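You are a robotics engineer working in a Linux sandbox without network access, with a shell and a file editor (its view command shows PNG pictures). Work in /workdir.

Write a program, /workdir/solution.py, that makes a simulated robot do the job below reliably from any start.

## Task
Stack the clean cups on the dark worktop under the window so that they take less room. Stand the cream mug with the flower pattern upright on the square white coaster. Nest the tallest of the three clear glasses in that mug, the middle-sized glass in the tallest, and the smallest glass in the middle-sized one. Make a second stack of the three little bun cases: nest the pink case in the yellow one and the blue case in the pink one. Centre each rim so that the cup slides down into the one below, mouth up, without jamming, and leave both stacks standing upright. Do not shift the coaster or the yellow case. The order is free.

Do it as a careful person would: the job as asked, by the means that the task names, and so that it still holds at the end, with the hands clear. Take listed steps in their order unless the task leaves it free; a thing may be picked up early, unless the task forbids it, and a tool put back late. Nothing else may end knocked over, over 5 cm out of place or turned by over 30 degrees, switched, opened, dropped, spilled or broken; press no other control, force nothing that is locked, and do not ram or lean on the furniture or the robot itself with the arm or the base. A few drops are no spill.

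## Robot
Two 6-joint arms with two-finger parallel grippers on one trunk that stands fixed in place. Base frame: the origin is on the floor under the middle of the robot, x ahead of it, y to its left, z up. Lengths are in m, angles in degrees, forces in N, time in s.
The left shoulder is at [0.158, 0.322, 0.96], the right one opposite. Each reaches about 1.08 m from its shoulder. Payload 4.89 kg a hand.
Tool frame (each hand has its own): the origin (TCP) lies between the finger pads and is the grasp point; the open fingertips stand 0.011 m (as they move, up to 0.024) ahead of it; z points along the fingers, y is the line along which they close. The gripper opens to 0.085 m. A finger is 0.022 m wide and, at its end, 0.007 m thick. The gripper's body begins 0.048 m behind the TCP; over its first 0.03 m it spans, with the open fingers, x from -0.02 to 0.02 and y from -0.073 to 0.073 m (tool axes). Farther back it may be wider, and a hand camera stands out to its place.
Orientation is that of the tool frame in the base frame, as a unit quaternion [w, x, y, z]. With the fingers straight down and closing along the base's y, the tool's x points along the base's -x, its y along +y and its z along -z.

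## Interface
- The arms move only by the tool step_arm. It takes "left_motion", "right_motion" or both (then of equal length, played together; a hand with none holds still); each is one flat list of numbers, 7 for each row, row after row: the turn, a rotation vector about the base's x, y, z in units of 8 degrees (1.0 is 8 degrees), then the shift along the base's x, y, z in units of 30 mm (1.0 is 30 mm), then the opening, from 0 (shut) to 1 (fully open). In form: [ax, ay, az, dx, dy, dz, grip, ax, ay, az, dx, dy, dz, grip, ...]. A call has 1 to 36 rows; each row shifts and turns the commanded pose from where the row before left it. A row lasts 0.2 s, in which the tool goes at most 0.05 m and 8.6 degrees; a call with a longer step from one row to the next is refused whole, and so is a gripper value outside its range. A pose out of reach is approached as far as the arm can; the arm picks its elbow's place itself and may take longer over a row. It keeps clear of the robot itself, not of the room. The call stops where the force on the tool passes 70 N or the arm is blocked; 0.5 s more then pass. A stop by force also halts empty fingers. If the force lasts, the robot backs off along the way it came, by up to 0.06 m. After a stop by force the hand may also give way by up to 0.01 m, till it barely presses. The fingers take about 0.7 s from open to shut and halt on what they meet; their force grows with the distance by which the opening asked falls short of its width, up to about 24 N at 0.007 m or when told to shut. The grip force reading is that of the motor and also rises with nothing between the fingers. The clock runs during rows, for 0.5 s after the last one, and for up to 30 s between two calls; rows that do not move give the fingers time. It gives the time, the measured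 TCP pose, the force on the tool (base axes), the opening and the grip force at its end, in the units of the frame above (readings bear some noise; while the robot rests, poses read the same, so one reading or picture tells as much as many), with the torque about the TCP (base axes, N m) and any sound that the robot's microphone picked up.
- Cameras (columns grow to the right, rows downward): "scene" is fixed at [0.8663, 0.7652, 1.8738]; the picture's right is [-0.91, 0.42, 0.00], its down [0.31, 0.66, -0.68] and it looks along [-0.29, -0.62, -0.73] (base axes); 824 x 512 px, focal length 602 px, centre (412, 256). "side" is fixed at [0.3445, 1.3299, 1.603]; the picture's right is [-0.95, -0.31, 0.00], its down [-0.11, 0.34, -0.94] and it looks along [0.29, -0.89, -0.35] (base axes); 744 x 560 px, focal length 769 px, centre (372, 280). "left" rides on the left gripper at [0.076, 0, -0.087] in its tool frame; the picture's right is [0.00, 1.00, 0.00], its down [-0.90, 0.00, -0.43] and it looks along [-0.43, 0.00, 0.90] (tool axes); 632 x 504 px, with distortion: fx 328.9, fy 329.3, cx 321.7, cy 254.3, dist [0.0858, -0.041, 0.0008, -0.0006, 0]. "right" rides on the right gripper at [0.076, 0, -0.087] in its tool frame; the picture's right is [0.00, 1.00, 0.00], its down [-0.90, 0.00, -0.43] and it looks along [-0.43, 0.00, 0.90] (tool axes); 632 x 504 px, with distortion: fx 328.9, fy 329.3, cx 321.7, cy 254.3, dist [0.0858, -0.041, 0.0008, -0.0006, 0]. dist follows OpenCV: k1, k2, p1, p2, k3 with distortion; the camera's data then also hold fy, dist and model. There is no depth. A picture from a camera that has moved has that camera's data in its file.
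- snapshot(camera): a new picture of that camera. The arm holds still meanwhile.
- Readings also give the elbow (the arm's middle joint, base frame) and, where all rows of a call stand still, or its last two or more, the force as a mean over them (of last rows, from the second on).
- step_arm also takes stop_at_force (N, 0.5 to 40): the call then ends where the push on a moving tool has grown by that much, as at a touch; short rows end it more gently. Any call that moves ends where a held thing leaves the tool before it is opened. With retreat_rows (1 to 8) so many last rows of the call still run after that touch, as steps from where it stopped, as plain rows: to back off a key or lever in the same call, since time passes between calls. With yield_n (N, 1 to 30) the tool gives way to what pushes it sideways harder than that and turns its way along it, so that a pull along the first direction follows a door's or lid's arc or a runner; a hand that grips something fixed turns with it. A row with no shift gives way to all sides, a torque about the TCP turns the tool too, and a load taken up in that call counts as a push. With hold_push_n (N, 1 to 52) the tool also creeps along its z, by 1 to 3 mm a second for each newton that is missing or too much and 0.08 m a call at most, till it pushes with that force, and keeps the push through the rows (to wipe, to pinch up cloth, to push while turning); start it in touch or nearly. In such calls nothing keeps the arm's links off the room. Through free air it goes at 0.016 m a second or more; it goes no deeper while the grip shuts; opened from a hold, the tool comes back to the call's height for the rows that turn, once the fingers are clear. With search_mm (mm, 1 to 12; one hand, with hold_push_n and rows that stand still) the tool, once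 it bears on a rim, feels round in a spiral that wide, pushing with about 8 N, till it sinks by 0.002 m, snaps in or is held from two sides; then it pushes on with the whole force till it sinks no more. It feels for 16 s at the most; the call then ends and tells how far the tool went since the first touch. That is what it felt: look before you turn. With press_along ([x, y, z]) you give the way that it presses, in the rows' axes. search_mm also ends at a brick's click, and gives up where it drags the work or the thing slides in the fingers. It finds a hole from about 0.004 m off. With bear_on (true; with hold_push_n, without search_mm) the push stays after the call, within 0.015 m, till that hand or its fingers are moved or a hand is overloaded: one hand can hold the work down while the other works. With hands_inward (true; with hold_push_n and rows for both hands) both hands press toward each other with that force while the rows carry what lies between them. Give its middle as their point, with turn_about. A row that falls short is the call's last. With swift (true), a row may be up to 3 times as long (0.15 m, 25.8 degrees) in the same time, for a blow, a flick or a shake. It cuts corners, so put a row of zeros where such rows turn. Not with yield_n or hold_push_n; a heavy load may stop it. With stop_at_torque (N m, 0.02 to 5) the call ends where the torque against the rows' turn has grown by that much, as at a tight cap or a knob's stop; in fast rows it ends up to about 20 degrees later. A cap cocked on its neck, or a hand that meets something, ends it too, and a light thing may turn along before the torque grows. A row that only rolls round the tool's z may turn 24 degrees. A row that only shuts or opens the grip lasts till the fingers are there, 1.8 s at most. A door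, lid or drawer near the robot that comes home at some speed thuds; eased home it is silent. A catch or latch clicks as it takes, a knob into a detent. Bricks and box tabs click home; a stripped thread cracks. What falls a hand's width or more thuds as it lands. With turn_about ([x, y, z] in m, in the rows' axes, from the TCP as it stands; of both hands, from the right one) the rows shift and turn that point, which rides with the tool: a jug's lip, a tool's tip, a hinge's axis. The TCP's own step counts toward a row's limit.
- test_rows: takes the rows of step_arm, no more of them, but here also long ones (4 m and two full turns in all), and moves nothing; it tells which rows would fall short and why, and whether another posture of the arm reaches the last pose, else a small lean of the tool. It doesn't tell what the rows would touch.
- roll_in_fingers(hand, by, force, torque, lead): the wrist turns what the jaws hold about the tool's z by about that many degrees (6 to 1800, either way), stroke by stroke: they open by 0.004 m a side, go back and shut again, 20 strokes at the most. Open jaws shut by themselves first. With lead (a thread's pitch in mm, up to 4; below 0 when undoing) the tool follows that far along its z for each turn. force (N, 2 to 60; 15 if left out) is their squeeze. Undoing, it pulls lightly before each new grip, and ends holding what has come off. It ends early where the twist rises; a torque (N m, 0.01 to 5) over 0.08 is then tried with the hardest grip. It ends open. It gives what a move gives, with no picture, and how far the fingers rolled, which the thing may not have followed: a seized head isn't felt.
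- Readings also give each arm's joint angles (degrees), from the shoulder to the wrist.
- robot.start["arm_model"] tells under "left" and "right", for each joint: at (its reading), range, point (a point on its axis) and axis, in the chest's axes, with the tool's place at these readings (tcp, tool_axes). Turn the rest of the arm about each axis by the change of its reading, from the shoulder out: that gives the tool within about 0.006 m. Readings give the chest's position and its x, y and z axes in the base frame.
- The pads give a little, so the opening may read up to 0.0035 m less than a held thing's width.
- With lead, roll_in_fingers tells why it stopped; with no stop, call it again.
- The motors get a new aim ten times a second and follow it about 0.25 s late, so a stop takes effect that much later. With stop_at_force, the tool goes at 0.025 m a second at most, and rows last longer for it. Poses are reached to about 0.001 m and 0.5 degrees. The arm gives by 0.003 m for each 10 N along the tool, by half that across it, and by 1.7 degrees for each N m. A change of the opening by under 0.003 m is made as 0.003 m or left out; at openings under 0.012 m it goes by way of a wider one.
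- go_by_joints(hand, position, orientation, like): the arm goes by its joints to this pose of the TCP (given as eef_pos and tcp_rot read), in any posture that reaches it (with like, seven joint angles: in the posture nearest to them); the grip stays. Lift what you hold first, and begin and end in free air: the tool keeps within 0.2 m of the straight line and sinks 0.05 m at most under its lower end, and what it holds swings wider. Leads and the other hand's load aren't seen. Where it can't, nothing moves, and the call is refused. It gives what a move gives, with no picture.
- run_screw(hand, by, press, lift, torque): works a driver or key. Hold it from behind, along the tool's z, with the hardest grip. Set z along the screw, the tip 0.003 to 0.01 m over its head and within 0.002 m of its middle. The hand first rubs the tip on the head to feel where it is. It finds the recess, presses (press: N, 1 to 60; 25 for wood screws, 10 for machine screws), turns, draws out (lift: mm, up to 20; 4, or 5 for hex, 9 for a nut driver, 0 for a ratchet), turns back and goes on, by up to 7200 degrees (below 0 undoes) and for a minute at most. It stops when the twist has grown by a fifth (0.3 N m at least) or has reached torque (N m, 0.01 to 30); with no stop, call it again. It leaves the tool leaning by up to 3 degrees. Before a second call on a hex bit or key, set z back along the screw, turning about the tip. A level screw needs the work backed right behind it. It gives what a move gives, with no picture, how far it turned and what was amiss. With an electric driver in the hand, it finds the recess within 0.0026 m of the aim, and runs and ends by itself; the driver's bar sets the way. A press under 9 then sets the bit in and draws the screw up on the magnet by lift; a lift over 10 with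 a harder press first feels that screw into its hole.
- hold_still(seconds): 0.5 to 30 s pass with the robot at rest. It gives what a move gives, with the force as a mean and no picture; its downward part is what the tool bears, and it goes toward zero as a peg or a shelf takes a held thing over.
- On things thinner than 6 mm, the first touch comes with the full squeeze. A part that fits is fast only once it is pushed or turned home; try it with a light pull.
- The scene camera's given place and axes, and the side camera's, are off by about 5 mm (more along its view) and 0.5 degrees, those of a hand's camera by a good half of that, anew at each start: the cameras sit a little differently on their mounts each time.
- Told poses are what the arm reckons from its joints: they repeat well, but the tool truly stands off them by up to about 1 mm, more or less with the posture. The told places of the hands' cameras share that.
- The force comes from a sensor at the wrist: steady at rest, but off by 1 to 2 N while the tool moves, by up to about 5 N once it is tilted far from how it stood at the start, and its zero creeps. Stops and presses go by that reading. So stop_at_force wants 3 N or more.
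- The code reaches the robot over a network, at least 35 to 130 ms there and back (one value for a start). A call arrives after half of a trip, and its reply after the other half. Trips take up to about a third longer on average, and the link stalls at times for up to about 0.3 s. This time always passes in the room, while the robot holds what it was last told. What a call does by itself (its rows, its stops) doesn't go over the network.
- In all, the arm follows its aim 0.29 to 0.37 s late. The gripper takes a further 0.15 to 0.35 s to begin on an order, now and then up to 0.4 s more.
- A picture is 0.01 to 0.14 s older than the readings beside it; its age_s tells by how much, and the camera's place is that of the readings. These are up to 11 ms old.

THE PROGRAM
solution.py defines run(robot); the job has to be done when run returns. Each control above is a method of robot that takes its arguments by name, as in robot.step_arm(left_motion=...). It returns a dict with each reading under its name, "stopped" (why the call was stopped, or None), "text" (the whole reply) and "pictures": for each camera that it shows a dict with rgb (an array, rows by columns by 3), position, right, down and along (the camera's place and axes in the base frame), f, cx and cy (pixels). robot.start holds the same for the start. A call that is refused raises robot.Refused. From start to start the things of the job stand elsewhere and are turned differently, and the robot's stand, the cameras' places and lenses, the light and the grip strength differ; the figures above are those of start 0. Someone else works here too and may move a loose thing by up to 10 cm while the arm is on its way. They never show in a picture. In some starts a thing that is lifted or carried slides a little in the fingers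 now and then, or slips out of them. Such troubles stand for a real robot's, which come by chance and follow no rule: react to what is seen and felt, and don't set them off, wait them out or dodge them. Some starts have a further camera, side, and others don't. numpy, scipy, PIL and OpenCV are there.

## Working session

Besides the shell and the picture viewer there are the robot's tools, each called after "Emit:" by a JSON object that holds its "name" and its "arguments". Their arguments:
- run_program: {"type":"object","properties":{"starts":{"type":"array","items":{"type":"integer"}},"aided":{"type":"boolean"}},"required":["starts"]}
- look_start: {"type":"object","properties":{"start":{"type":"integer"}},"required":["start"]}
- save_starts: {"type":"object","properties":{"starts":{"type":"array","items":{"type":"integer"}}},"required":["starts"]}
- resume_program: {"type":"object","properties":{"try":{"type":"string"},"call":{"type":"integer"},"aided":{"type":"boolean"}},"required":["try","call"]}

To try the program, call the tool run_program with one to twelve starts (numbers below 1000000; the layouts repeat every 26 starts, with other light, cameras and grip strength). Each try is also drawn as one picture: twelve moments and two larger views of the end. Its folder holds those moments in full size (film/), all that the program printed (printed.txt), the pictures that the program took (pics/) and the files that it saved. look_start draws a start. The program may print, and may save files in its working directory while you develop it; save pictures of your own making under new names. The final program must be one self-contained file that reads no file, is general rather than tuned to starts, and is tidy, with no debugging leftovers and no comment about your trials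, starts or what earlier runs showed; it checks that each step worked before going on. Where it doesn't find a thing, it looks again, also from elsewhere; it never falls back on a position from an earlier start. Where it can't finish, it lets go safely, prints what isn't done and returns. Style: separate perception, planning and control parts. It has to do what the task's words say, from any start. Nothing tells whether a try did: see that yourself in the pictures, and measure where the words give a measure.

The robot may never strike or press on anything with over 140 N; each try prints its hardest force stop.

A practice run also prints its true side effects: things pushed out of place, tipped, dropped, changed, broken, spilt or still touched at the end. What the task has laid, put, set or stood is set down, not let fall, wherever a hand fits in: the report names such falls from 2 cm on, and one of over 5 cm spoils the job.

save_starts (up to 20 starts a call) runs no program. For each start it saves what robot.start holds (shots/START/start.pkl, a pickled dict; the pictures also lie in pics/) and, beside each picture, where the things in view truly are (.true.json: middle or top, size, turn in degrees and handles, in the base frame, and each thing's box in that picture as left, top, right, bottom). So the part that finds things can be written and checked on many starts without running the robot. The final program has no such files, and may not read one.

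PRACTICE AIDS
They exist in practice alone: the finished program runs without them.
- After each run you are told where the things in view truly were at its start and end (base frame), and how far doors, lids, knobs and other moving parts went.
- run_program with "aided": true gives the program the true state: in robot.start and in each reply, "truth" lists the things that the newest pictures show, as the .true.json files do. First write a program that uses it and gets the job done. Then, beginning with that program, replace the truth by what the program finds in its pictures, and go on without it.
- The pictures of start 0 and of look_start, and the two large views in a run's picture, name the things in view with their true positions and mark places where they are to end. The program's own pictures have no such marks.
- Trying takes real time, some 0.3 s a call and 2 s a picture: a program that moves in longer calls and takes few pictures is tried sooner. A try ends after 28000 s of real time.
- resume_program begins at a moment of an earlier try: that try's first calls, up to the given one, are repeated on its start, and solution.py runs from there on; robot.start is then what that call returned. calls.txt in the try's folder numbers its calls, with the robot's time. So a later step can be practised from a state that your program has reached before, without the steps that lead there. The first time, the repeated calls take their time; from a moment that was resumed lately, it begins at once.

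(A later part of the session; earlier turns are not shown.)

```bash
cd /workdir; sed -n 1,520p solution.py
```

```text
"""Nest the glasses in the mug on the coaster, and the bun cases in one another.

The hands work tilted forward with the camera on top, so that the camera looks
straight down into the cup between the fingers.  The glass stack is built from
the inside out, which keeps the last slide of each glass short, and is then
stood on the coaster as a whole.

Parts: the model of things and room, perception, planning, control, the job.
Lengths are in metres and angles in degrees, all in the robot's base frame.
"""
from dataclasses import dataclass

import cv2
import numpy as np
from scipy.spatial.transform import Rotation, Slerp

UP = np.array([0.0, 0.0, 1.0])


def unit(vectors):
    return vectors / np.linalg.norm(vectors, axis=-1, keepdims=True)


def bearing(angle):
    """Level unit vectors at the given angles from the x axis."""
    angle = np.radians(angle)
    return np.stack([np.cos(angle), np.sin(angle), np.zeros_like(angle)], -1)


def at_height(xy, z):
    return np.array([xy[0], xy[1], z], float)


def gap(a, b):
    """Level distance between two points."""
    return float(np.hypot(a[0] - b[0], a[1] - b[1]))


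# ======================================================================
# Model: the things and the room
# ======================================================================

WORKTOP = 0.910


@dataclass(frozen=True)
class Shape:
    kind: str
    height: float
    width: float        # across the rim, as the fingers meet it
    seat: float = 0.0   # from its foot up to the foot of what stands in or on it
    rim: float = 0.0    # radius of the circle that its rim draws in a picture
    depths: tuple = ()  # how far below the rim the fingers may reach, best first

    def seated_level(self, support):
        """The height of its rim in or on the support, or else on the worktop."""
        return self.height + (WORKTOP if support is None else support.foot + support.shape.seat)


BUN_CASE = Shape("case", 0.031, 0.0680, 0.013, 0.0335, (0.010,))
SHAPES = {  # the easiest to tell from the others come first
    "yellow case": BUN_CASE,
    "pink case": BUN_CASE,
    "blue case": BUN_CASE,
    "coaster": Shape("coaster", 0.005, 0.0950, 0.005),
    "mug": Shape("mug", 0.098, 0.0796, 0.006, 0.0398, (0.020, 0.010)),
    "tall glass": Shape("glass", 0.100, 0.0676, 0.009, 0.0318, (0.014,)),
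    "middle glass": Shape("glass", 0.080, 0.0556, 0.009, 0.0257, (0.007,)),
    "small glass": Shape("glass", 0.070, 0.0497, 0.009, 0.0227, (0.014,)),
}
HANDLE_SPOKES = (0.050, 0.068)  # where the mug's handle is, from the mug's axis
HANDLE_RADIUS = 0.011
HANDLE_SPAN = (0.022, 0.086)    # its lowest and highest point over the mug's foot

# The kitchen, measured from the middle of the fruit bowl.
FRUIT_BOWL = Shape("bowl", 0.065, 0.230, rim=0.115)
FREE_WORKTOP = ((-0.425, -0.48), (0.14, 0.53))
KITCHEN_POSTS = (  # x, y, radius, top
    (0.000, 0.000, 0.118, 0.978),   # fruit bowl
    (0.000, 0.000, 0.100, 1.020),   # fruit
    (0.097, 0.166, 0.080, 0.980),   # small bowl
    (0.095, -0.243, 0.095, 1.100),  # toaster
    (0.060, -0.354, 0.095, 1.100),
)
KITCHEN_BOXES = (  # lowest and highest corner
    ((-0.43, -0.75, 0.000), (0.20, 1.50, WORKTOP)),  # worktop
    ((-0.34, -0.70, WORKTOP), (0.00, -0.49, 1.150)),  # bread bin
    ((-0.39, -0.70, 1.303), (0.09, -0.35, 1.600)),   # microwave
    ((-0.37, -0.70, 1.275), (0.00, -0.36, 1.310)),   # its brackets
    ((-0.35, -0.40, 1.330), (-0.22, -0.31, 1.560)),  # its dial and handle
)
UNSEEN_WORKTOP = ((0.55, -1.0, 0.0), (1.5, 1.5, 1.03))  # kept out of until the bowl is found


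class Thing:
    """A thing of the job and where it is believed to be."""

    def __init__(self, name):
        self.name = name
        self.shape = SHAPES[name]
        self.xy = None
        self.yaw = 0.0       # of the mug's handle or the coaster's edges
        self.support = None  # what it stands in or on, if not the bare worktop
        self.load = None     # what stands in or on it

    @property
    def level(self):
        return self.shape.seated_level(self.support)

    @property
    def foot(self):
        return self.level - self.shape.height

    @property
    def mouth(self):
        """The middle of its rim."""
        return at_height(self.xy, self.level)

    @property
    def stack(self):
        """Itself and all that it carries."""
        return [self] + (self.load.stack if self.load else [])

    @property
    def root(self):
        """The member of its stack that stands on the worktop."""
        return self.support.root if self.support else self

    @property
    def face(self):
        """The member of its stack whose rim stands for the stack, seen from above."""
        covered = self.load is not None and self.shape.kind in ("case", "coaster")
        return self.load.face if covered else self

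    def put(self, xy, support=None):
        if self.support is not None:
            self.support.load = None
        self.support = support
        if support is not None:
            support.load = self
        for thing in self.stack:
            thing.xy = None if xy is None else np.array(xy[:2], float)

    def posts(self):
        """Upright cylinders (x, y, radius, top) that enclose it, the body first."""
        radius = self.shape.width * (0.65 if self.shape.kind == "coaster" else 0.5)
        posts = [(*self.xy, radius, self.level)]
        if self.shape.kind == "mug":
            posts += [(*(self.xy + spoke * bearing(self.yaw)[:2]), HANDLE_RADIUS,
                       self.foot + HANDLE_SPAN[1]) for spoke in HANDLE_SPOKES]
        return posts


class World:
    """All that is known of the worktop."""

    def __init__(self):
        self.things = {name: Thing(name) for name in SHAPES}
        self.bowl = None

    def __getitem__(self, name):
        return self.things[name]

    @property
    def standing(self):
        """The things that stand on the bare worktop."""
        return [thing for thing in self.things.values() if thing.support is None]

    def fixed_posts(self):
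        return [(x + self.bowl[0], y + self.bowl[1], radius, top) for x, y, radius, top in KITCHEN_POSTS]

    def obstacles(self, without=(), open_to=()):
        """The room less some things, and less the bodies of those that are worked on."""
        if self.bowl is None:
            return Obstacles(np.zeros((0, 4)), np.array([UNSEEN_WORKTOP]))
        posts = self.fixed_posts()
        for thing in self.things.values():
            if thing.xy is not None and thing not in without:
                posts += thing.posts()[1 if thing in open_to else 0:]
        return Obstacles(np.array(posts), np.array(KITCHEN_BOXES) + at_height(self.bowl, 0))

    def room_for(self, thing, spots):
        """The level distance that would be left round a thing at each of these spots."""
        reach = max(gap((x, y), thing.xy) + radius for x, y, radius, _ in thing.posts())
        posts = self.obstacles(without=thing.stack).posts
        return (np.linalg.norm(spots[:, None] - posts[:, :2], axis=-1) - posts[:, 2]).min(1) - reach

    def is_perched(self, cup):
        """Whether the cup may stand askew, with part of its foot on the coaster."""
        coaster = self["coaster"]
        if coaster.xy is None:
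            return False
        offset = bearing(coaster.yaw + np.array([0.0, 90.0]))[:, :2] @ (cup.xy - coaster.xy)
        beyond = np.maximum(np.abs(offset) - coaster.shape.width / 2, 0)
        return np.linalg.norm(beyond) < 0.65 * cup.shape.width

    def on_worktop(self, xy, margin):
        low, high = np.array(FREE_WORKTOP) + self.bowl
        return np.all((xy >= low + margin) & (xy <= high - margin), axis=-1)


@dataclass
class Obstacles:
    posts: np.ndarray
    boxes: np.ndarray

    def clearance(self, balls):
        """The least distance from sets of balls (..., n, [x, y, z, radius])."""
        balls = balls.astype(np.float32)
        x, y, z, radius = np.moveaxis(balls, -1, 0)
        least = np.full(x.shape, np.inf, np.float32)
        for px, py, size, top in self.posts.tolist():
            aside = np.maximum(np.sqrt((x - px) ** 2 + (y - py) ** 2) - size, 0)
            least = np.minimum(least, aside ** 2 + np.maximum(z - top, 0) ** 2)
        for low, high in self.boxes.tolist():
            least = np.minimum(least, sum((v - np.clip(v, a, b)) ** 2
                                          for v, a, b in zip((x, y, z), low, high)))
        return (np.sqrt(least) - radius).min(-1)


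# ======================================================================
# Perception: outlines in pictures that are redrawn as seen from above
# ======================================================================

SURVEY_AREA = ((0.52, -0.68), (1.38, 0.52))
CASE_HUES = {"yellow case": 48.0, "pink case": 346.0, "blue case": 194.0}
FAINT = 0.02         # contrast below this hardly counts as an edge
LEAST_MATCH = {"bowl": 0.17, "coaster": 0.18, "mug": 0.27, "glass": 0.30, "case": 0.22, "imprint": 0.22}
HINT_MATCH = 0.17    # in a survey, worth a closer look
SURE_MATCH = 0.36
IN_MUG_MATCH = 0.62  # the empty mug's inner edge looks a little like a glass
PAD_FACE = ((0.0444, 0.0496), (-0.0250, 0.0095))  # y and z span of a finger's upper face


class View:
    """A hand camera's picture, with the tool's pose and opening at the time."""

    def __init__(self, hand, picture, tool_position, tool_axes, opening, mount_error):
        self.hand = hand
        self.rgb = picture["rgb"].astype(np.float32)
        self.axes = np.array([picture["right"], picture["down"], picture["along"]]).T
        self.told_position = np.array(picture["position"])
        self.focal = np.array([picture["f"], picture.get("fy", picture["f"])])
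        self.centre = np.array([picture["cx"], picture["cy"]])
        self.distortion = picture.get("dist", np.zeros(5))
        self.tool_position, self.tool_axes, self.opening = tool_position, tool_axes, opening
        self.correct(mount_error)

    def correct(self, mount_error):
        """Allow for the camera sitting so far off its told place, in tool axes."""
        self.position = self.told_position + self.tool_axes @ mount_error
        self.open_to_room = np.ones(self.rgb.shape[:2], np.uint8)
        for part in finger_parts(self.opening):
            self.cover(self.from_tool(part))

    def cover(self, corners):
        """Disregard what lies behind the body with these corners."""
        cv2.fillConvexPoly(self.open_to_room, cv2.convexHull(self.project(corners).astype(np.int32)), 0)

    def from_tool(self, points):
        return self.tool_position + points @ self.tool_axes.T

    def project(self, points):
        local = (points - self.position) @ self.axes
        x, y = (np.clip(local[..., i] / np.maximum(local[..., 2], 1e-3), -1.3, 1.3) for i in (0, 1))
        k1, k2, p1, p2, k3 = self.distortion
        r2 = x * x + y * y
        gain = 1 + r2 * (k1 + r2 * (k2 + r2 * k3))
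        bent = np.stack([x * gain + 2 * p1 * x * y + p2 * (r2 + 2 * x * x),
                         y * gain + 2 * p2 * x * y + p1 * (r2 + 2 * y * y)], -1)
        return (bent * self.focal + self.centre).astype(np.float32)

    def seeming(self, point, level):
        """Where on a level a point seems to lie."""
        sight = point - self.position
        return self.position + sight * (self.position[2] - level) / max(-sight[2], 0.05)

    def sample(self, points):
        """The colours at a grid of points, and which of them are in sight."""
        pixels = self.project(points)
        return (cv2.remap(self.rgb, pixels, None, cv2.INTER_LINEAR, borderMode=cv2.BORDER_REPLICATE),
                cv2.remap(self.open_to_room, pixels, None, cv2.INTER_NEAREST))

    def sees(self, points, posts):
        """Which points lie in the picture, and neither behind the fingers nor behind a post."""
        seen = self.sample(points[None])[1][0] > 0
        sight = (self.position - points) / (self.position[2] - points[:, 2:])
        for x, y, radius, top in posts:
            climbs = np.linspace(0, 1, 12)[:, None, None] * (top - points[:, 2:])
            passing = np.linalg.norm((points + climbs * sight)[..., :2] - [x, y], axis=-1).min(0)
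            seen &= (passing > radius + 0.004) | (top < points[:, 2])
        return seen


def finger_parts(opening):
    """Corners, in tool axes, of the pads and links that hide the room from the camera."""
    tip, side = fingertip(opening), opening / 2
    pad = [(x, side + y, tip - back) for x in (-0.012, 0.012)
           for y, back in ((-0.001, -0.001), (0.009, -0.001), (-0.001, 0.04), (0.018, 0.04))]
    profile = ((side - 0.002, tip - 0.04), (side + 0.022, tip - 0.034), (0.075, -0.06), (0.02, -0.06))
    link = [(x, y, z) for x in (-0.014, 0.020) for y, z in profile]
    return [np.array(part) * [1, sign, 1] for part in (pad, link) for sign in (-1, 1)]


def find_mount_error(views):
    """Where a camera really sits, from the lit upper faces of its open fingers."""
    (inner, outer), (rear, tip) = PAD_FACE
    rims = [((y, z), (way, 0)) for z in np.linspace(rear, tip, 18)[1:-1]
            for y, way in ((inner, 1), (outer, -1))]
    rims += [((y, rear), (0, 1)) for y in np.linspace(inner, outer, 12)[1:-1]]
    edge = np.array([(PAD_HALF_WIDTH, sign * y, z) for (y, z), _ in rims for sign in (-1, 1)])
    inward = np.array([(0.0, sign * y, z) for _, (y, z) in rims for sign in (-1, 1)])

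    def contrast(errors, reach):
        total = 0.0
        for view in views:
            for sign in (1, -1):
                points = view.from_tool(edge + sign * reach * inward - errors[:, None])
                total = total + sign * view.sample(points)[0].mean((1, 2))
        return total

    error = np.zeros(3)
    for step, count in ((0.0008, 12), (0.0003, 4), (0.0001, 4)):
        offsets = step * np.arange(-count, count + 1)
        errors = error + np.stack(np.meshgrid(offsets, offsets, offsets), -1).reshape(-1, 3)
        error = errors[np.argmax(contrast(errors, max(step, 0.0004)))]
    return error


def tone_of(rgb, name):
    """Lightness or, for a bun case, how purely each colour is the case's own."""
    if name not in CASE_HUES:
        return np.log(rgb.mean(-1) + 25.0)
    angles = np.radians(CASE_HUES[name] - np.array([0, 120, 240], np.float32))
    purity = rgb @ np.cos(angles) - 1.2 * np.abs(rgb @ np.sin(angles))
    return np.maximum(purity, 0) / (rgb.max(-1) + 25.0)


def marks_of(rgb, tone, name, step):
    """Near 1 on the colour of a bun case, or on the coaster's blue and yellow specks."""
    if name in CASE_HUES:
        return tone / 0.2
    if name == "coaster":
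        blueness = (rgb[..., 2] - rgb[..., 0]) / (rgb.max(-1) + 25.0)
        return np.minimum(np.abs(band_pass(blueness, 0.002 / step)), 0.05) / 0.010
    return np.ones_like(tone)


def band_pass(image, size):
    return cv2.GaussianBlur(image, (0, 0), size) - cv2.GaussianBlur(image, (0, 0), 2.6 * size)


class Chart:
    """What some views show on one level, laid over each other on a grid of places.

    It holds a relief for each camera: near 1 on the side of an edge that has
    the stronger tone, and near -1 on the other side or on a dark line.
    """

    def __init__(self, views, name, low, high, level, step):
        self.step = step
        self.places = np.stack(np.meshgrid(np.arange(low[0], high[0], step),
                                           np.arange(low[1], high[1], step), indexing="ij"), -1)
        points = np.dstack([self.places, np.full(self.places.shape[:2], level)]).astype(np.float32)
        reliefs, marks, count = {}, 0.0, 1e-6
        for view in views:
            rgb, seen = view.sample(points)
            tone = tone_of(rgb, name)
            contrast = band_pass(tone, 1.0)
            reliefs[view.hand] = reliefs.get(view.hand, 0.0) + seen * contrast / np.hypot(contrast, FAINT)
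            marks = marks + seen * marks_of(rgb, tone, name, step)
            count = count + seen.astype(np.float32)
        self.reliefs = [relief / (count + (0.3 if len(views) > 1 else 0.0)) for relief in reliefs.values()]
        self.likeness = 1.0
        if name in CASE_HUES or name == "coaster":
            self.likeness = np.minimum(cv2.GaussianBlur(marks / count, (0, 0), 0.014 / step), 1.0)

    @classmethod
    def around(cls, views, name, centre, radius, step):
        return cls(views, name, centre - radius, centre + radius, centre[2], step)

    def near(self, xy, radius):
        return np.hypot(self.places[..., 0] - xy[0], self.places[..., 1] - xy[1]) < radius

    def match(self, outline):
        """For each place, how well the reliefs fit an outline (x, y, weight) centred there."""
        half = int(np.abs(outline[:, :2]).max() / self.step) + 2
        size = 2 * half + 1
        cells = outline[:, :2] / self.step + half
        corner = np.floor(cells).astype(int)
        kernel = np.zeros(size * size)
        for offset in np.ndindex(2, 2):
            share = np.prod(1 - np.abs(cells - corner - offset), -1)
            kernel += np.bincount((corner + offset) @ [size, 1], share * outline[:, 2], size * size)
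        kernel = (kernel / np.abs(kernel).sum()).reshape(size, size).astype(np.float32)
        scores = [cv2.filter2D(relief, -1, kernel, borderType=cv2.BORDER_CONSTANT) for relief in self.reliefs]
        if len(scores) > 1:  # two cameras may disagree by a few millimetres
            slack = cv2.getStructuringElement(cv2.MORPH_ELLIPSE, (5, 5))
            scores = [cv2.GaussianBlur(cv2.dilate(score, slack), (0, 0), 0.7) for score in scores]
        return self.likeness * sum(scores)

    def best(self, outlines, allowed):
        """Which of some outlines fits best, where among the allowed places, and how well."""
        tops = []
        for outline in outlines:
            scores = self.match(outline)
            cell = np.unravel_index(np.argmax(np.where(allowed, scores, -1)), scores.shape)
            tops.append((float(scores[cell]), self.places[cell] + self.step * summit(scores, cell)))
        index = int(np.argmax([score for score, _ in tops]))
        return index, tops[index][1], tops[index][0]


def summit(scores, cell):
    """Where, within half a cell, the parabolas through a cell and its neighbours peak."""
    patch = np.pad(scores, 1, "edge")[cell[0]:cell[0] + 3, cell[1]:cell[1] + 3]
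    before, here, after = np.stack([patch[:, 1], patch[1]], -1)
    return np.clip((after - before) / np.maximum(2 * (2 * here - before - after), 1e-6), -0.5, 0.5)


def circle(radius, weight):
    return radius * bearing(np.arange(0.0, 360.0, 1.0)) + weight * UP


def square(width, weight):
    normals = np.repeat(np.arange(0.0, 360.0, 90.0), 90)
    along = np.tile(np.linspace(-0.5, 0.5, 90), 4)[:, None]
    return width * (bearing(normals) / 2 + along * bearing(normals + 90)) + weight * UP


def turned(outline, yaw):
    return Rotation.from_euler("z", yaw, degrees=True).apply(outline)


def outline_of(shape, step):
    """The light and dark lines by which a thing is known from above."""
    side = 1.5 * step
    if shape.kind == "coaster":
        return np.vstack([square(shape.width - 2 * side, 1.0), square(shape.width + 2 * side, -1.0)])
    if shape.kind == "glass":
        lines = ((shape.rim, -1.0), (shape.rim - 2.2 * side, 0.4), (shape.rim + 2.2 * side, 0.4))
    else:
        lines = ((shape.rim - side, 1.0), (shape.rim + side, -1.0))
    return np.vstack([circle(*line) for line in lines])


@dataclass
class Sighting:
    xy: np.ndarray
    score: float
    yaw: float = 0.0
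    mouth: np.ndarray = None  # the middle of the rim, with its height judged by its size


def find_bowl(views):
    """The middle of the fruit bowl, the landmark of the kitchen, or None."""
    chart = Chart(views, "bowl", *SURVEY_AREA, WORKTOP + FRUIT_BOWL.height, 0.002)
    _, xy, score = chart.best([outline_of(FRUIT_BOWL, chart.step)], True)
    return xy if score >= LEAST_MATCH["bowl"] else None


def find_handle(views, mug, xy):
    """The direction in which the mug's handle points."""
    chart = Chart.around(views, mug.name, at_height(xy, mug.foot + 0.080), 0.090, 0.00125)
    bar = np.array([(spoke, sign * aside, weight) for spoke in np.linspace(0.046, 0.072, 22)
                    for aside, weight in ((0.004, 1.0), (0.008, -1.0)) for sign in (-1, 1)])
    yaws = np.arange(0.0, 360.0, 4.0)
    return yaws[chart.best([turned(bar, yaw) for yaw in yaws], chart.near(xy, 0.0015))[0]]


def search(views, world):
    """Find all that stands on the worktop; gives the sightings, by thing."""
    sightings = {}
    low, high = np.array(FREE_WORKTOP) + world.bowl + [[-0.05], [0.05]]
    for thing in world.standing:
        face = thing.face
        flat = face.shape.kind == "coaster"
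        chart = Chart(views, face.name, low, high, face.level, 0.00125)
        allowed = world.on_worktop(chart.places, 0.035 if flat else 0.008)
        for x, y, radius, _ in world.fixed_posts():
            allowed &= ~chart.near((x, y), radius)
        for other, sighting in sightings.items():
            if "coaster" not in (thing.name, other.name) and sighting.score >= LEAST_MATCH[other.shape.kind]:
                allowed &= ~chart.near(sighting.xy, 0.42 * (thing.shape.width + other.shape.width))
        yaws = np.arange(0.0, 90.0, 3.0) if flat else [0.0]
        outline = outline_of(face.shape, chart.step)
        index, xy, score = chart.best([turned(outline, yaw) for yaw in yaws], allowed)
        if score >= HINT_MATCH:
            yaw = find_handle(views, face, xy) if face.shape.kind == "mug" else yaws[index]
            sightings[thing] = Sighting(xy, score, yaw)
    return sightings


def fit(view, thing, mouth, reach, outline, poses):
    """The best fit of an outline near a place, among some turns and sizes."""
    chart = Chart.around([view], thing.name, mouth, reach + 0.75 * thing.shape.width, fine_step(thing))
    outlines = [turned(outline * [size, size, 1], yaw) for yaw, size in poses]
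    index, xy, score = chart.best(outlines, chart.near(mouth, reach))
    yaw, size = poses[index]
    return Sighting(xy, score, yaw, view.position + (at_height(xy, mouth[2]) - view.position) / size)


def fine_step(thing):
    return 0.0008 if thing.shape.kind == "coaster" else 0.0005


def locate(view, thing, mouth, reach=0.015):
    """Measure from close by a thing that should have its rim about here, or give None."""
    if thing.shape.kind == "coaster":
        poses = [(thing.yaw + turn, 1.0) for turn in np.arange(-4.5, 4.6, 1.5)]
    elif thing.shape.kind == "case":
        poses = [(0.0, size) for size in np.linspace(0.92, 1.08, 17)]
    else:
        poses = [(0.0, size) for size in np.linspace(0.98, 1.03, 6)]
    seen = fit(view, thing, mouth, reach, outline_of(thing.shape, fine_step(thing)), poses)
    return seen if seen.score >= LEAST_MATCH[thing.shape.kind] else None


def imprint(view, cup):
    """The lines along a cup's rim just as this view shows them, as an outline."""
    chart = Chart.around([view], cup.name, cup.mouth, 0.6 * cup.shape.width, fine_step(cup))
```

```bash
cd /workdir; sed -n 520,1020p solution.py
```

```text
    chart = Chart.around([view], cup.name, cup.mouth, 0.6 * cup.shape.width, fine_step(cup))
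    band = chart.near(cup.xy, 0.57 * cup.shape.width) & ~chart.near(cup.xy, 0.3 * cup.shape.width)
    band &= np.abs(chart.reliefs[0]) > 0.5
    return np.column_stack([chart.places[band] - cup.xy, chart.reliefs[0][band] ** 3])


def track(view, cup, mouth, outline, turn):
    """Find a held cup again by its imprint, after the hand has turned so far; or give None."""
    still = fit(view, cup, mouth, 0.0015, outline, [(turn, 1.0)])
    moved = fit(view, cup, mouth, 0.014, outline, [(turn, size) for size in np.arange(0.84, 1.015, 0.01)])
    seen = moved if moved.score > still.score + 0.09 else still
    return seen if seen.score >= LEAST_MATCH["imprint"] else None


def is_seated(view, cup, support, xy):
    """Whether the cup stands centred at this place, and at the right depth in its support."""
    mouth = at_height(xy, cup.shape.seated_level(support))
    seen = locate(view, cup, mouth)
    least = IN_MUG_MATCH if support is not None and support.shape.kind == "mug" else SURE_MATCH
    slack = 0.009 if cup.shape.kind == "mug" else 0.014
    return (seen is not None and seen.score >= least
            and gap(seen.xy, mouth) < slack and abs(seen.mouth[2] - mouth[2]) < 0.010)


def is_lined(view, glass):
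    """Whether another rim runs just inside this glass's own."""
    radii = np.arange(0.74, 0.89, 0.0155) * glass.shape.rim
    rgb, _ = view.sample(glass.mouth + radii[:, None, None] * bearing(np.arange(0.0, 360.0, 2.0)))
    tone = cv2.blur(tone_of(rgb, glass.name), (5, 1))
    return np.median(np.abs(tone[2:] - tone[:-2]).max(0)) > 0.07


def is_missing(view, thing, posts):
    """Whether much of a thing's known place is in sight, and the thing is not there."""
    outline = turned(outline_of(thing.shape, 0.001), thing.yaw)
    in_sight = view.sees(thing.mouth + outline * [1, 1, 0], posts)
    if in_sight.mean() < 0.45:
        return False
    chart = Chart.around([view], thing.name, thing.mouth, 0.01 + 0.75 * thing.shape.width, 0.001)
    chart.likeness = 1.0
    return chart.best([outline[in_sight]], chart.near(thing.xy, 0.007))[2] < LEAST_MATCH[thing.shape.kind]


def is_astray(view, thing, posts):
    """Whether a thing shows a little way off its known place, where no post stands."""
    chart = Chart.around([view], thing.name, thing.mouth, 0.11 + 0.75 * thing.shape.width, 0.001)
    allowed = chart.near(thing.xy, 0.11)
    for x, y, radius, top in posts:
        allowed &= ~chart.near((x, y), radius)
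        for height in np.linspace(WORKTOP, top, 4):
            allowed &= ~chart.near(view.seeming((x, y, height), thing.level), 0.5 * radius)
    outline = outline_of(thing.shape, chart.step)
    yaws = np.arange(0.0, 90.0, 3.0) if thing.shape.kind == "coaster" else [0.0]
    _, xy, score = chart.best([turned(outline, yaw) for yaw in yaws], allowed | chart.near(thing.xy, 0.010))
    return score >= SURE_MATCH and gap(xy, thing.xy) > 0.020
# ======================================================================
# Planning: reach, clearance and the choice of grips and paths
# ======================================================================

FULL_OPENING = 0.085
PAD_HALF_WIDTH = 0.011
CASE_SQUEEZE = 0.052     # holds a bun case with little more than a newton
HOVER = 0.045            # how far over a grip or a release the hand looks down
LEAST_CLEARANCE = 0.004
GOOD_CLEARANCE = 0.020
FIXED = ("coaster", "yellow case")
TILTS = (45, 38, 52, 30, 58)
SWINGS = np.arange(-56.0, 57.0, 4.0)  # headings tried, from the line to the shoulder
BOWS = (0.0, 0.04, -0.04, 0.08, -0.08, 0.13, -0.13)  # how far a carry may bend aside


def tool_axes(heading, tilt):
    """The tool leaning forward from straight down, jaws level, camera on top."""
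    ahead, tilt = bearing(np.asarray(heading, float)), np.radians(tilt)
    x = np.cos(tilt) * ahead + np.sin(tilt) * UP
    z = np.sin(tilt) * ahead - np.cos(tilt) * UP
    return np.stack([x, np.cross(z, x), z], -1)


def fingertip(opening):
    """How far the fingertips stand ahead of the TCP; they swing out as they shut."""
    link, spread = 0.05715, 0.0376
    swing = spread - (FULL_OPENING - opening) / 2
    return 0.011 + np.sqrt(link ** 2 - swing ** 2) - np.sqrt(link ** 2 - spread ** 2)


def lowest_corner(opening):
    """The point midway between the pads' lowest corners, in tool axes."""
    return np.array([-PAD_HALF_WIDTH, 0.0, fingertip(opening)])


def hand_balls(opening):
    """Balls (x, y, z, radius) in tool axes that enclose the hand."""
    tip, side = fingertip(opening), opening / 2
    balls = []
    for sign in (-1, 1):
        for x in (-1, 1):
            balls += [(0.008 * x, sign * (side + 0.0035), tip - back, 0.0045)
                      for back in (0.003, 0.013, 0.023, 0.033)]
            balls += [(0.008 * x, sign * (side + 0.014), tip - 0.042, 0.010)]
            balls += [(0.008 * x, sign * y, z, 0.014)
                      for y in (0.010, 0.035, 0.060) for z in (-0.060, -0.085)]
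        balls += [(-0.050, 0.010 * sign, z, 0.016) for z in (-0.096, -0.120)]
    balls += [(0.0, 0.0, z, 0.046) for z in (-0.115, -0.150, -0.185)]
    balls += [(0.082, 0.0, -0.100, 0.026)]
    return np.array(balls)


def cup_balls(cup, mouths, yaws):
    """Balls that enclose the foot of a carried cup, and a mug's handle."""
    shape, size = cup.shape, 0.005
    spokes = bearing(np.arange(0.0, 360.0, 22.5)) * (shape.width / 2 - size)
    points = mouths[..., None, :] + spokes + (size - shape.height) * UP
    balls = [np.concatenate([points, np.full(points.shape[:-1] + (1,), size)], -1)]
    if shape.kind == "mug":
        for spoke in HANDLE_SPOKES:
            for z in np.linspace(HANDLE_SPAN[0] + HANDLE_RADIUS, HANDLE_SPAN[1] - HANDLE_RADIUS, 3):
                point = mouths + spoke * bearing(yaws) + (z - shape.height) * UP
                size = np.full(point.shape[:-1] + (1,), HANDLE_RADIUS)
                balls.append(np.concatenate([point, size], -1)[..., None, :])
    return np.concatenate(balls, -2)


class Kinematics:
    """One arm with its elbow up; all methods take arrays of poses."""

    UPPER_ARM, FOREARM, SIDE_STEP, WRIST, TOOL = 0.425, 0.392, 0.134, 0.100, 0.242
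    LEAST_BEND = 14.0

    def __init__(self, start, hand):
        model = start["arm_model"][hand]
        self.hand = hand
        self.side = 1.0 if hand == "right" else -1.0
        self.base = np.array(start["chest position"]) + model["point"][0]
        self.limits = np.array(model["range"]) + [1.0, -1.0]
        self.limits[2] = 0.0
        self.limits[3, 0] = self.LEAST_BEND

    def heading_to(self, xy):
        return np.degrees(np.arctan2(xy[1] - self.base[1], xy[0] - self.base[0]))

    def lookout(self, x, outward, z, tilt, inward):
        """A tool pose so far out on the arm's own side, and turned so far toward the other."""
        return np.array([x, -self.side * outward, z]), tool_axes(self.side * inward, tilt)

    def inverse(self, position, axes):
        """Joint angles for tool poses, and whether these lie within the limits."""
        y, z = axes[..., 1], axes[..., 2]
        wrist = position - self.TOOL * z - self.base
        span = np.maximum(np.hypot(wrist[..., 0], wrist[..., 1]), self.SIDE_STEP)
        pan = np.arctan2(wrist[..., 1], wrist[..., 0]) - self.side * np.arcsin(self.SIDE_STEP / span)
        ahead = bearing(np.degrees(pan))
        left = np.cross(UP, ahead)
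        link = unit(np.cross(z, left))
        knuckle = wrist - self.WRIST * link
        out, up = (knuckle * ahead).sum(-1), knuckle[..., 2]
        a, b = self.UPPER_ARM, self.FOREARM
        bend = np.arccos(np.clip((out ** 2 + up ** 2 - a * a - b * b) / (2 * a * b), -1, 1))
        lean = np.arctan2(out, up) - np.arctan2(b * np.sin(bend), a + b * np.cos(bend))
        pitch = np.arctan2(link[..., 2], (link * ahead).sum(-1))
        splay = np.arccos(self.side * (z * left).sum(-1))
        level = np.cross(link, z)
        roll = np.arctan2((np.cross(level, y) * z).sum(-1), (level * y).sum(-1))
        joints = np.degrees(np.stack([self.side * pan, lean, 0 * pan, bend, lean + bend + pitch,
                                      splay, self.side * roll], -1))
        return joints, np.all((joints >= self.limits[:, 0]) & (joints <= self.limits[:, 1]), -1)

    def forward(self, joints):
        """Tool position and axes, and balls that enclose the forearm and the wrist."""
        pan, lean, _, bend, pitch, splay, roll = np.radians(np.moveaxis(joints, -1, 0))[..., None]
        ahead = bearing(np.degrees(self.side * pan[..., 0]))
        left = np.cross(UP, ahead)
        inward = self.side * left
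        elbow = self.base + self.UPPER_ARM * (np.sin(lean) * ahead + np.cos(lean) * UP)
        knuckle = elbow + self.FOREARM * (np.sin(lean + bend) * ahead + np.cos(lean + bend) * UP)
        link = np.cos(pitch - lean - bend) * ahead + np.sin(pitch - lean - bend) * UP
        z = np.sin(splay) * np.cross(left, link) + np.cos(splay) * inward
        level = np.cross(link, z)
        y = np.cos(roll) * level + self.side * np.sin(roll) * np.cross(z, level)
        bend_point = knuckle + self.SIDE_STEP * inward
        wrist = bend_point + self.WRIST * link
        points = [knuckle + step * inward for step in (-0.015, 0.030, 0.080)]
        points += [knuckle + share * (elbow - knuckle) for share in (0.12, 0.25, 0.5)]
        points += [bend_point + step * link for step in (-0.020, 0.040)]
        points += [wrist + step * z for step in (-0.020, 0.020)]
        points = np.stack(points, -2)
        balls = np.concatenate([points, np.full(points.shape[:-1] + (1,), 0.048)], -1)
        return wrist + self.TOOL * z, np.stack([np.cross(y, z), y, z], -1), balls

    def clearance(self, joints, opening, obstacles):
        position, axes, arm = self.forward(joints)
        local = hand_balls(opening)
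        points = position[..., None, :] + local[:, :3] @ np.swapaxes(axes, -1, -2)
        radii = np.broadcast_to(local[:, 3:], points.shape[:-1] + (1,))
        return obstacles.clearance(np.concatenate([np.concatenate([points, radii], -1), arm], -2))

    def assess(self, position, axes, opening, obstacles):
        """Joint angles and clearance of tool poses; -1 where they are out of reach."""
        axes = np.broadcast_to(axes, position.shape + (3,))
        joints, reached = self.inverse(position, axes)
        return joints, np.where(reached, self.clearance(joints, opening, obstacles), -1.0)


@dataclass
class Grip:
    """How a hand holds a cup: across the rim, between the pads' lowest corners."""
    shape: Shape
    tilt: float
    depth: float

    def __post_init__(self):
        slope = np.tan(np.radians(self.tilt))
        ahead = self.depth * (1 / slope - slope) / 4
        self.mouth = lowest_corner(self.closed) + [ahead, 0, self.depth] @ tool_axes(0, self.tilt)

    @property
    def closed(self):
        """The opening while the cup is held; a bun case gives a little."""
        return CASE_SQUEEZE if self.shape.kind == "case" else self.shape.width

    @property
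    def squeeze(self):
        """The opening to ask for."""
        return self.closed - (0.0 if self.shape.kind == "case" else 0.008)

    @property
    def wide(self):
        return min(self.shape.width + 0.014, FULL_OPENING)

    @property
    def sag(self):
        """The extra height that lets the cup clear things even if it slides in the fingers."""
        return max(self.depth - 0.010, 0.0)

    def entry(self, support):
        """The height of the rim while the cup's foot passes just over the support."""
        return (WORKTOP if support is None else support.level + self.sag) + self.shape.height + 0.013

    def pose(self, mouth, heading):
        """The tool pose that has the middle of the cup's rim at the given point."""
        axes = tool_axes(heading, self.tilt)
        return mouth - axes @ self.mouth, axes

    def lowest(self, support):
        """The height of the rim once the cup is seated or the fingers meet the rim below."""
        seated = self.shape.seated_level(support)
        return seated if support is None else max(seated, support.level + self.depth)


@dataclass
class Transfer:
    """Take the cup and set it in or on the support, or else down at a free spot."""
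    cup: Thing
    support: Thing
    spot: np.ndarray
    arm: Kinematics
    grip: Grip
    pick_heading: float
    place_heading: float
    cost: float

    @property
    def goal(self):
        return self.spot if self.support is None else self.support.xy


def crowding(clearance):
    """The cost of little clearance."""
    cost = 8.0 * (np.maximum(GOOD_CLEARANCE - clearance, 0) / GOOD_CLEARANCE) ** 2
    return np.where(clearance < LEAST_CLEARANCE, np.inf, cost)


class Planner:
    def __init__(self, world, arms):
        self.world = world
        self.arms = arms

    def stances(self, arm, grip, xy, heights, obstacles):
        """For each heading over a place: its cost, and which way the wrist is rolled."""
        headings = arm.heading_to(xy) + SWINGS
        mouths = np.array([at_height(xy, z) for z in heights])[:, None]
        joints, clearance = arm.assess(*grip.pose(mouths, headings), grip.wide, obstacles)
        stretch = np.maximum(40.0 - joints[..., 3].min(0), 0) / 18.0
        roll = np.sign(joints[..., 6])
        cost = crowding(clearance.min(0)) + stretch ** 2 + (SWINGS / 35.0) ** 2 + 0.7 * (roll[0] < 0)
        cost += ((grip.tilt - 44) / 14) ** 2
        steady = np.all((roll == roll[0]) & (np.abs(joints[..., 6]) < arm.limits[6, 1] - 4), 0)
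        return headings, np.where(steady, cost, np.inf), roll[0]

    def transfer(self, cup, support=None, spot=None):
        """The best way for either arm to move the cup, or None."""
        goal = spot if support is None else support.xy
        at_pick = self.world.obstacles(open_to=cup.stack)
        at_place = self.world.obstacles(without=cup.stack, open_to=[support])
        options = []
        for arm in self.arms:
            for tilt in TILTS:
                for rank, depth in enumerate(cup.shape.depths):
                    grip = Grip(cup.shape, tilt, depth)
                    rim, lowest = cup.mouth[2], grip.lowest(support)
                    picks, pick_cost, pick_roll = self.stances(
                        arm, grip, cup.xy, (rim, rim + HOVER), at_pick)
                    if not np.isfinite(pick_cost).any():
                        continue
                    places, place_cost, place_roll = self.stances(
                        arm, grip, goal, (lowest, lowest + HOVER, grip.entry(support)), at_place)
                    cost = pick_cost[:, None] + place_cost + 1.5 * rank
                    cost[pick_roll[:, None] != place_roll] = np.inf
                    yaws = cup.yaw + places - picks[:, None]
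                    cost += self.handle_cost(cup, at_height(goal, lowest), yaws, at_place)
                    for index in np.argsort(cost, axis=None)[:3]:
                        i, j = np.unravel_index(index, cost.shape)
                        if np.isfinite(cost[i, j]):
                            options.append(Transfer(cup, support, spot, arm, grip,
                                                    picks[i], places[j], cost[i, j]))
        options.sort(key=lambda option: option.cost)
        return next((o for o in options[:10] if self.carry(o, cup.mouth, o.pick_heading)), None)

    def viewpoint(self, cup, support, spot=None):
        """A plan that only brings the empty hand over where the cup may be, or None."""
        goal = spot if support is None else support.xy
        obstacles = self.world.obstacles(without=cup.stack, open_to=[support])
        options = []
        for arm in self.arms:
            for tilt in TILTS:
                grip = Grip(cup.shape, tilt, cup.shape.depths[0])
                headings, cost, _ = self.stances(arm, grip, goal, [grip.lowest(support) + HOVER], obstacles)
                heading = headings[np.argmin(cost)]
                if np.isfinite(cost.min()):
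                    options.append(Transfer(cup, support, spot, arm, grip, heading, heading, cost.min()))
        return min(options, key=lambda option: option.cost, default=None)

    def detour(self, cup, support):
        """A move of either cup to a free spot, after which the one can go into the other."""
        low, high = np.array(FREE_WORKTOP) + self.world.bowl
        spots = np.mgrid[low[0] + 0.07:high[0]:0.04, low[1] + 0.07:high[1] - 0.06:0.04].reshape(2, -1).T
        for moved in (cup, support):
            if moved.root.name in FIXED or moved.support is not None:
                continue
            home, room = moved.xy, self.world.room_for(moved, spots)
            way = sum(np.linalg.norm(spots - thing.xy, axis=1) for thing in (cup, support))
            order = np.argsort(way + np.abs(spots[:, 1]) + 0.5 * spots[:, 0])
            for spot in spots[order[room[order] > 0.040]][:12]:
                first = self.transfer(moved, spot=spot)
                moved.put(spot)
                second = first and self.transfer(cup, support)
                moved.put(home)
                if second:
                    return first
        return None

    @staticmethod
    def handle_cost(cup, mouth, yaws, obstacles):
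        if cup.shape.kind != "mug":
            return 0.0
        balls = cup_balls(cup, np.broadcast_to(mouth, yaws.shape + (3,)), yaws)
        return crowding(obstacles.clearance(balls[..., -6:, :]) + 0.004)

    def carry(self, plan, start, heading):
        """Waypoints (rim's middle, heading) to just over the goal, or None."""
        paths = [self.skim(plan, start, heading, bow) for bow in BOWS]
        return min(filter(None, paths), key=lambda path: self.exposure(plan.cup, path), default=None)

    def exposure(self, cup, path):
        """How long the cup travels high up, over other things or near the worktop's edge."""
        mouths = np.array([mouth for mouth, _ in path])
        drop = mouths[:, 2] - cup.shape.height - WORKTOP
        drop += 0.06 * (self.world.room_for(cup, mouths[:, :2]) < 0)
        drop += 0.12 * ~self.world.on_worktop(mouths[:, :2], 0.04)
        return drop[1:] @ np.linalg.norm(np.diff(mouths[:, :2], axis=0), axis=1)

    def skim(self, plan, start, heading, bow):
        """Waypoints along a track that bends aside so far, no higher than need be; or None."""
        cup, grip, way = plan.cup, plan.grip, plan.goal - start[:2]
        obstacles = self.world.obstacles(without=cup.stack)
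        shares = np.linspace(0, 1, int(np.hypot(gap(start, plan.goal), 3 * bow) / 0.015) + 2)
        aside = bearing(np.degrees(np.arctan2(way[0], -way[1])))[:2]
        track = start[:2] + np.outer(shares, way) + np.outer(bow * np.sin(np.pi * shares), aside)
        headings = heading + shares * (plan.place_heading - heading)
        heights = grip.entry(plan.support) + 0.012 * np.arange(-9, 11)
        heights = heights[heights >= WORKTOP + cup.shape.height + 0.012]
        mouths = np.zeros((len(heights), len(track), 3))
        mouths[..., :2], mouths[..., 2] = track, heights[:, None]
        _, for_arm = plan.arm.assess(*grip.pose(mouths, headings), grip.closed, obstacles)
        yaws = np.broadcast_to(cup.yaw + headings - plan.pick_heading, mouths.shape[:-1])
        obstacles.posts[:, 3] += grip.sag
        for_cup = obstacles.clearance(cup_balls(cup, mouths, yaws))
        for margin in (0.012, LEAST_CLEARANCE):
            free = (np.minimum(for_arm, for_cup) >= margin) & (heights[:, None] >= start[2] - 0.006)
            level, path = 0, []
            for step in range(len(track) - 1):
                levels = level + np.flatnonzero(free[level:, step] & free[level:, step + 1])
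                if not levels.size:
                    break
                level = levels[0]
                path += [(mouths[level, k], headings[k]) for k in (step, step + 1)]
            else:
                return path
        return None

    def last_stop(self, plan, path):
        """How many waypoints lead to the last low one where the cup could well be set down."""
        cup, grip = plan.cup, plan.grip
        mouths, headings = (np.array(column) for column in zip(*path))
        standing = mouths * [1, 1, 0] + (WORKTOP + cup.shape.height) * UP
        obstacles = self.world.obstacles(without=cup.stack)
        _, clearance = plan.arm.assess(*grip.pose(standing, headings), grip.wide, obstacles)
        easy = ((mouths[:, 2] <= mouths[0, 2]) & (clearance > 0.008)
                & (self.world.room_for(cup, mouths[:, :2]) > 0.025)
                & self.world.on_worktop(mouths[:, :2], 0.035)
                & (np.linalg.norm(mouths[:, :2] - cup.xy, axis=1) > 0.03))
        return int(np.flatnonzero(easy)[-1]) + 1 if easy.any() else 0

    def twist(self, plan, grip, mouth, angle):
        """The turn by this angle, either way, for which the hand has more room."""
        angles = np.array([0.0, angle, -angle])
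        obstacles = self.world.obstacles(without=[plan.cup, plan.support])
        poses = grip.pose(mouth, plan.place_heading + angles)
        joints, clearance = plan.arm.assess(*poses, grip.wide, obstacles)
        rolled = np.sign(joints[:, 6]) != np.sign(joints[0, 6])
        merit = np.minimum(clearance, GOOD_CLEARANCE) + 1e-5 * joints[:, 3] - rolled
        return angles[1 + np.argmax(merit[1:])]

    def travel(self, arm, joints, opening, position, axes):
        """Joint angles, closely spaced, that take the empty hand to a pose, or None."""
        obstacles = self.world.obstacles()
        goal, reached = arm.inverse(position, axes)
        if not reached:
            return None
        routes = [[joints, goal]]
        for height, back in ((1.09, 0.0), (1.13, 0.08), (1.16, 0.2)):
            leave, arrive = (self.raised(arm, q, height, back) for q in (joints, goal))
            routes.append([joints, leave, arrive, goal])
        best, most = None, LEAST_CLEARANCE
        for route in routes:
            path = joint_path(arm, route)
            clearance = arm.clearance(path, opening, obstacles)
            if clearance.min() >= min(0.035, clearance[0] - 0.001, clearance[-1] - 0.001):
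                return path
            if clearance[1:].min() > most:
                best, most = path, clearance[1:].min()
        return best

    @staticmethod
    def raised(arm, joints, height, back):
        """The same pose lifted clear of the cups, drawn in as far as the reach demands."""
        position, axes, _ = arm.forward(joints)
        inward = -bearing(arm.heading_to(position))
        points = at_height(position, max(position[2], height)) + np.arange(back, 0.3, 0.02)[:, None] * inward
        found, _ = arm.inverse(points, np.broadcast_to(axes, (len(points), 3, 3)))
        lifted = found[np.argmax(found[:, 3] > 25.0)]
        lifted[6] = joints[6]
        return lifted


def joint_path(arm, route):
    """Joint angles along a route, so close together that each step fits in a row."""
    path = [route[0]]
    for start, end in zip(route, route[1:]):
        position, axes, _ = arm.forward(np.linspace(start, end, 13))
        shift = np.linalg.norm(np.diff(position, axis=0), axis=1).max()
        turn = np.degrees(Rotation.from_matrix(axes[1:] @ np.swapaxes(axes[:-1], 1, 2)).magnitude()).max()
        steps = int(np.ceil(12 * max(shift / 0.030, turn / 7.5) - 0.05))
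        path += list(np.linspace(start, end, steps + 1)[1:])
    return np.array(path if len(path) > 1 else [route[0], route[-1]])


# ======================================================================
# Control: moving one arm
# ======================================================================

class Setback(Exception):
    """A step did not go as planned; the job looks again and plans anew."""


class Slide(Setback):
    """The cup has shifted in the fingers; it is set down and taken anew."""


class Arm:
    ROW_SHIFT, ROW_TURN, MOST_ROWS = 0.030, 8.0, 36

    def __init__(self, robot, hand):
        self.robot = robot
        self.hand = hand
        self.kinematics = Kinematics(robot.start, hand)
        self.opening = FULL_OPENING
        self.mount_error = None
        self.read(robot.start)

    def read(self, reply):
        w, x, y, z = reply[f"{self.hand}_tcp_rot"]
        self.axes = Rotation.from_quat([x, y, z, w]).as_matrix()
        self.position = np.array(reply[f"{self.hand}_eef_pos"], float)
        self.joints = np.array(reply[f"{self.hand}_joint angles"], float)
        self.force = np.array(reply[f"{self.hand}_contact_force"], float)
        self.width = reply[f"{self.hand}_gripper_width"]

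    @property
    def heading(self):
        return np.degrees(np.arctan2(self.axes[0, 1], -self.axes[1, 1]))
```

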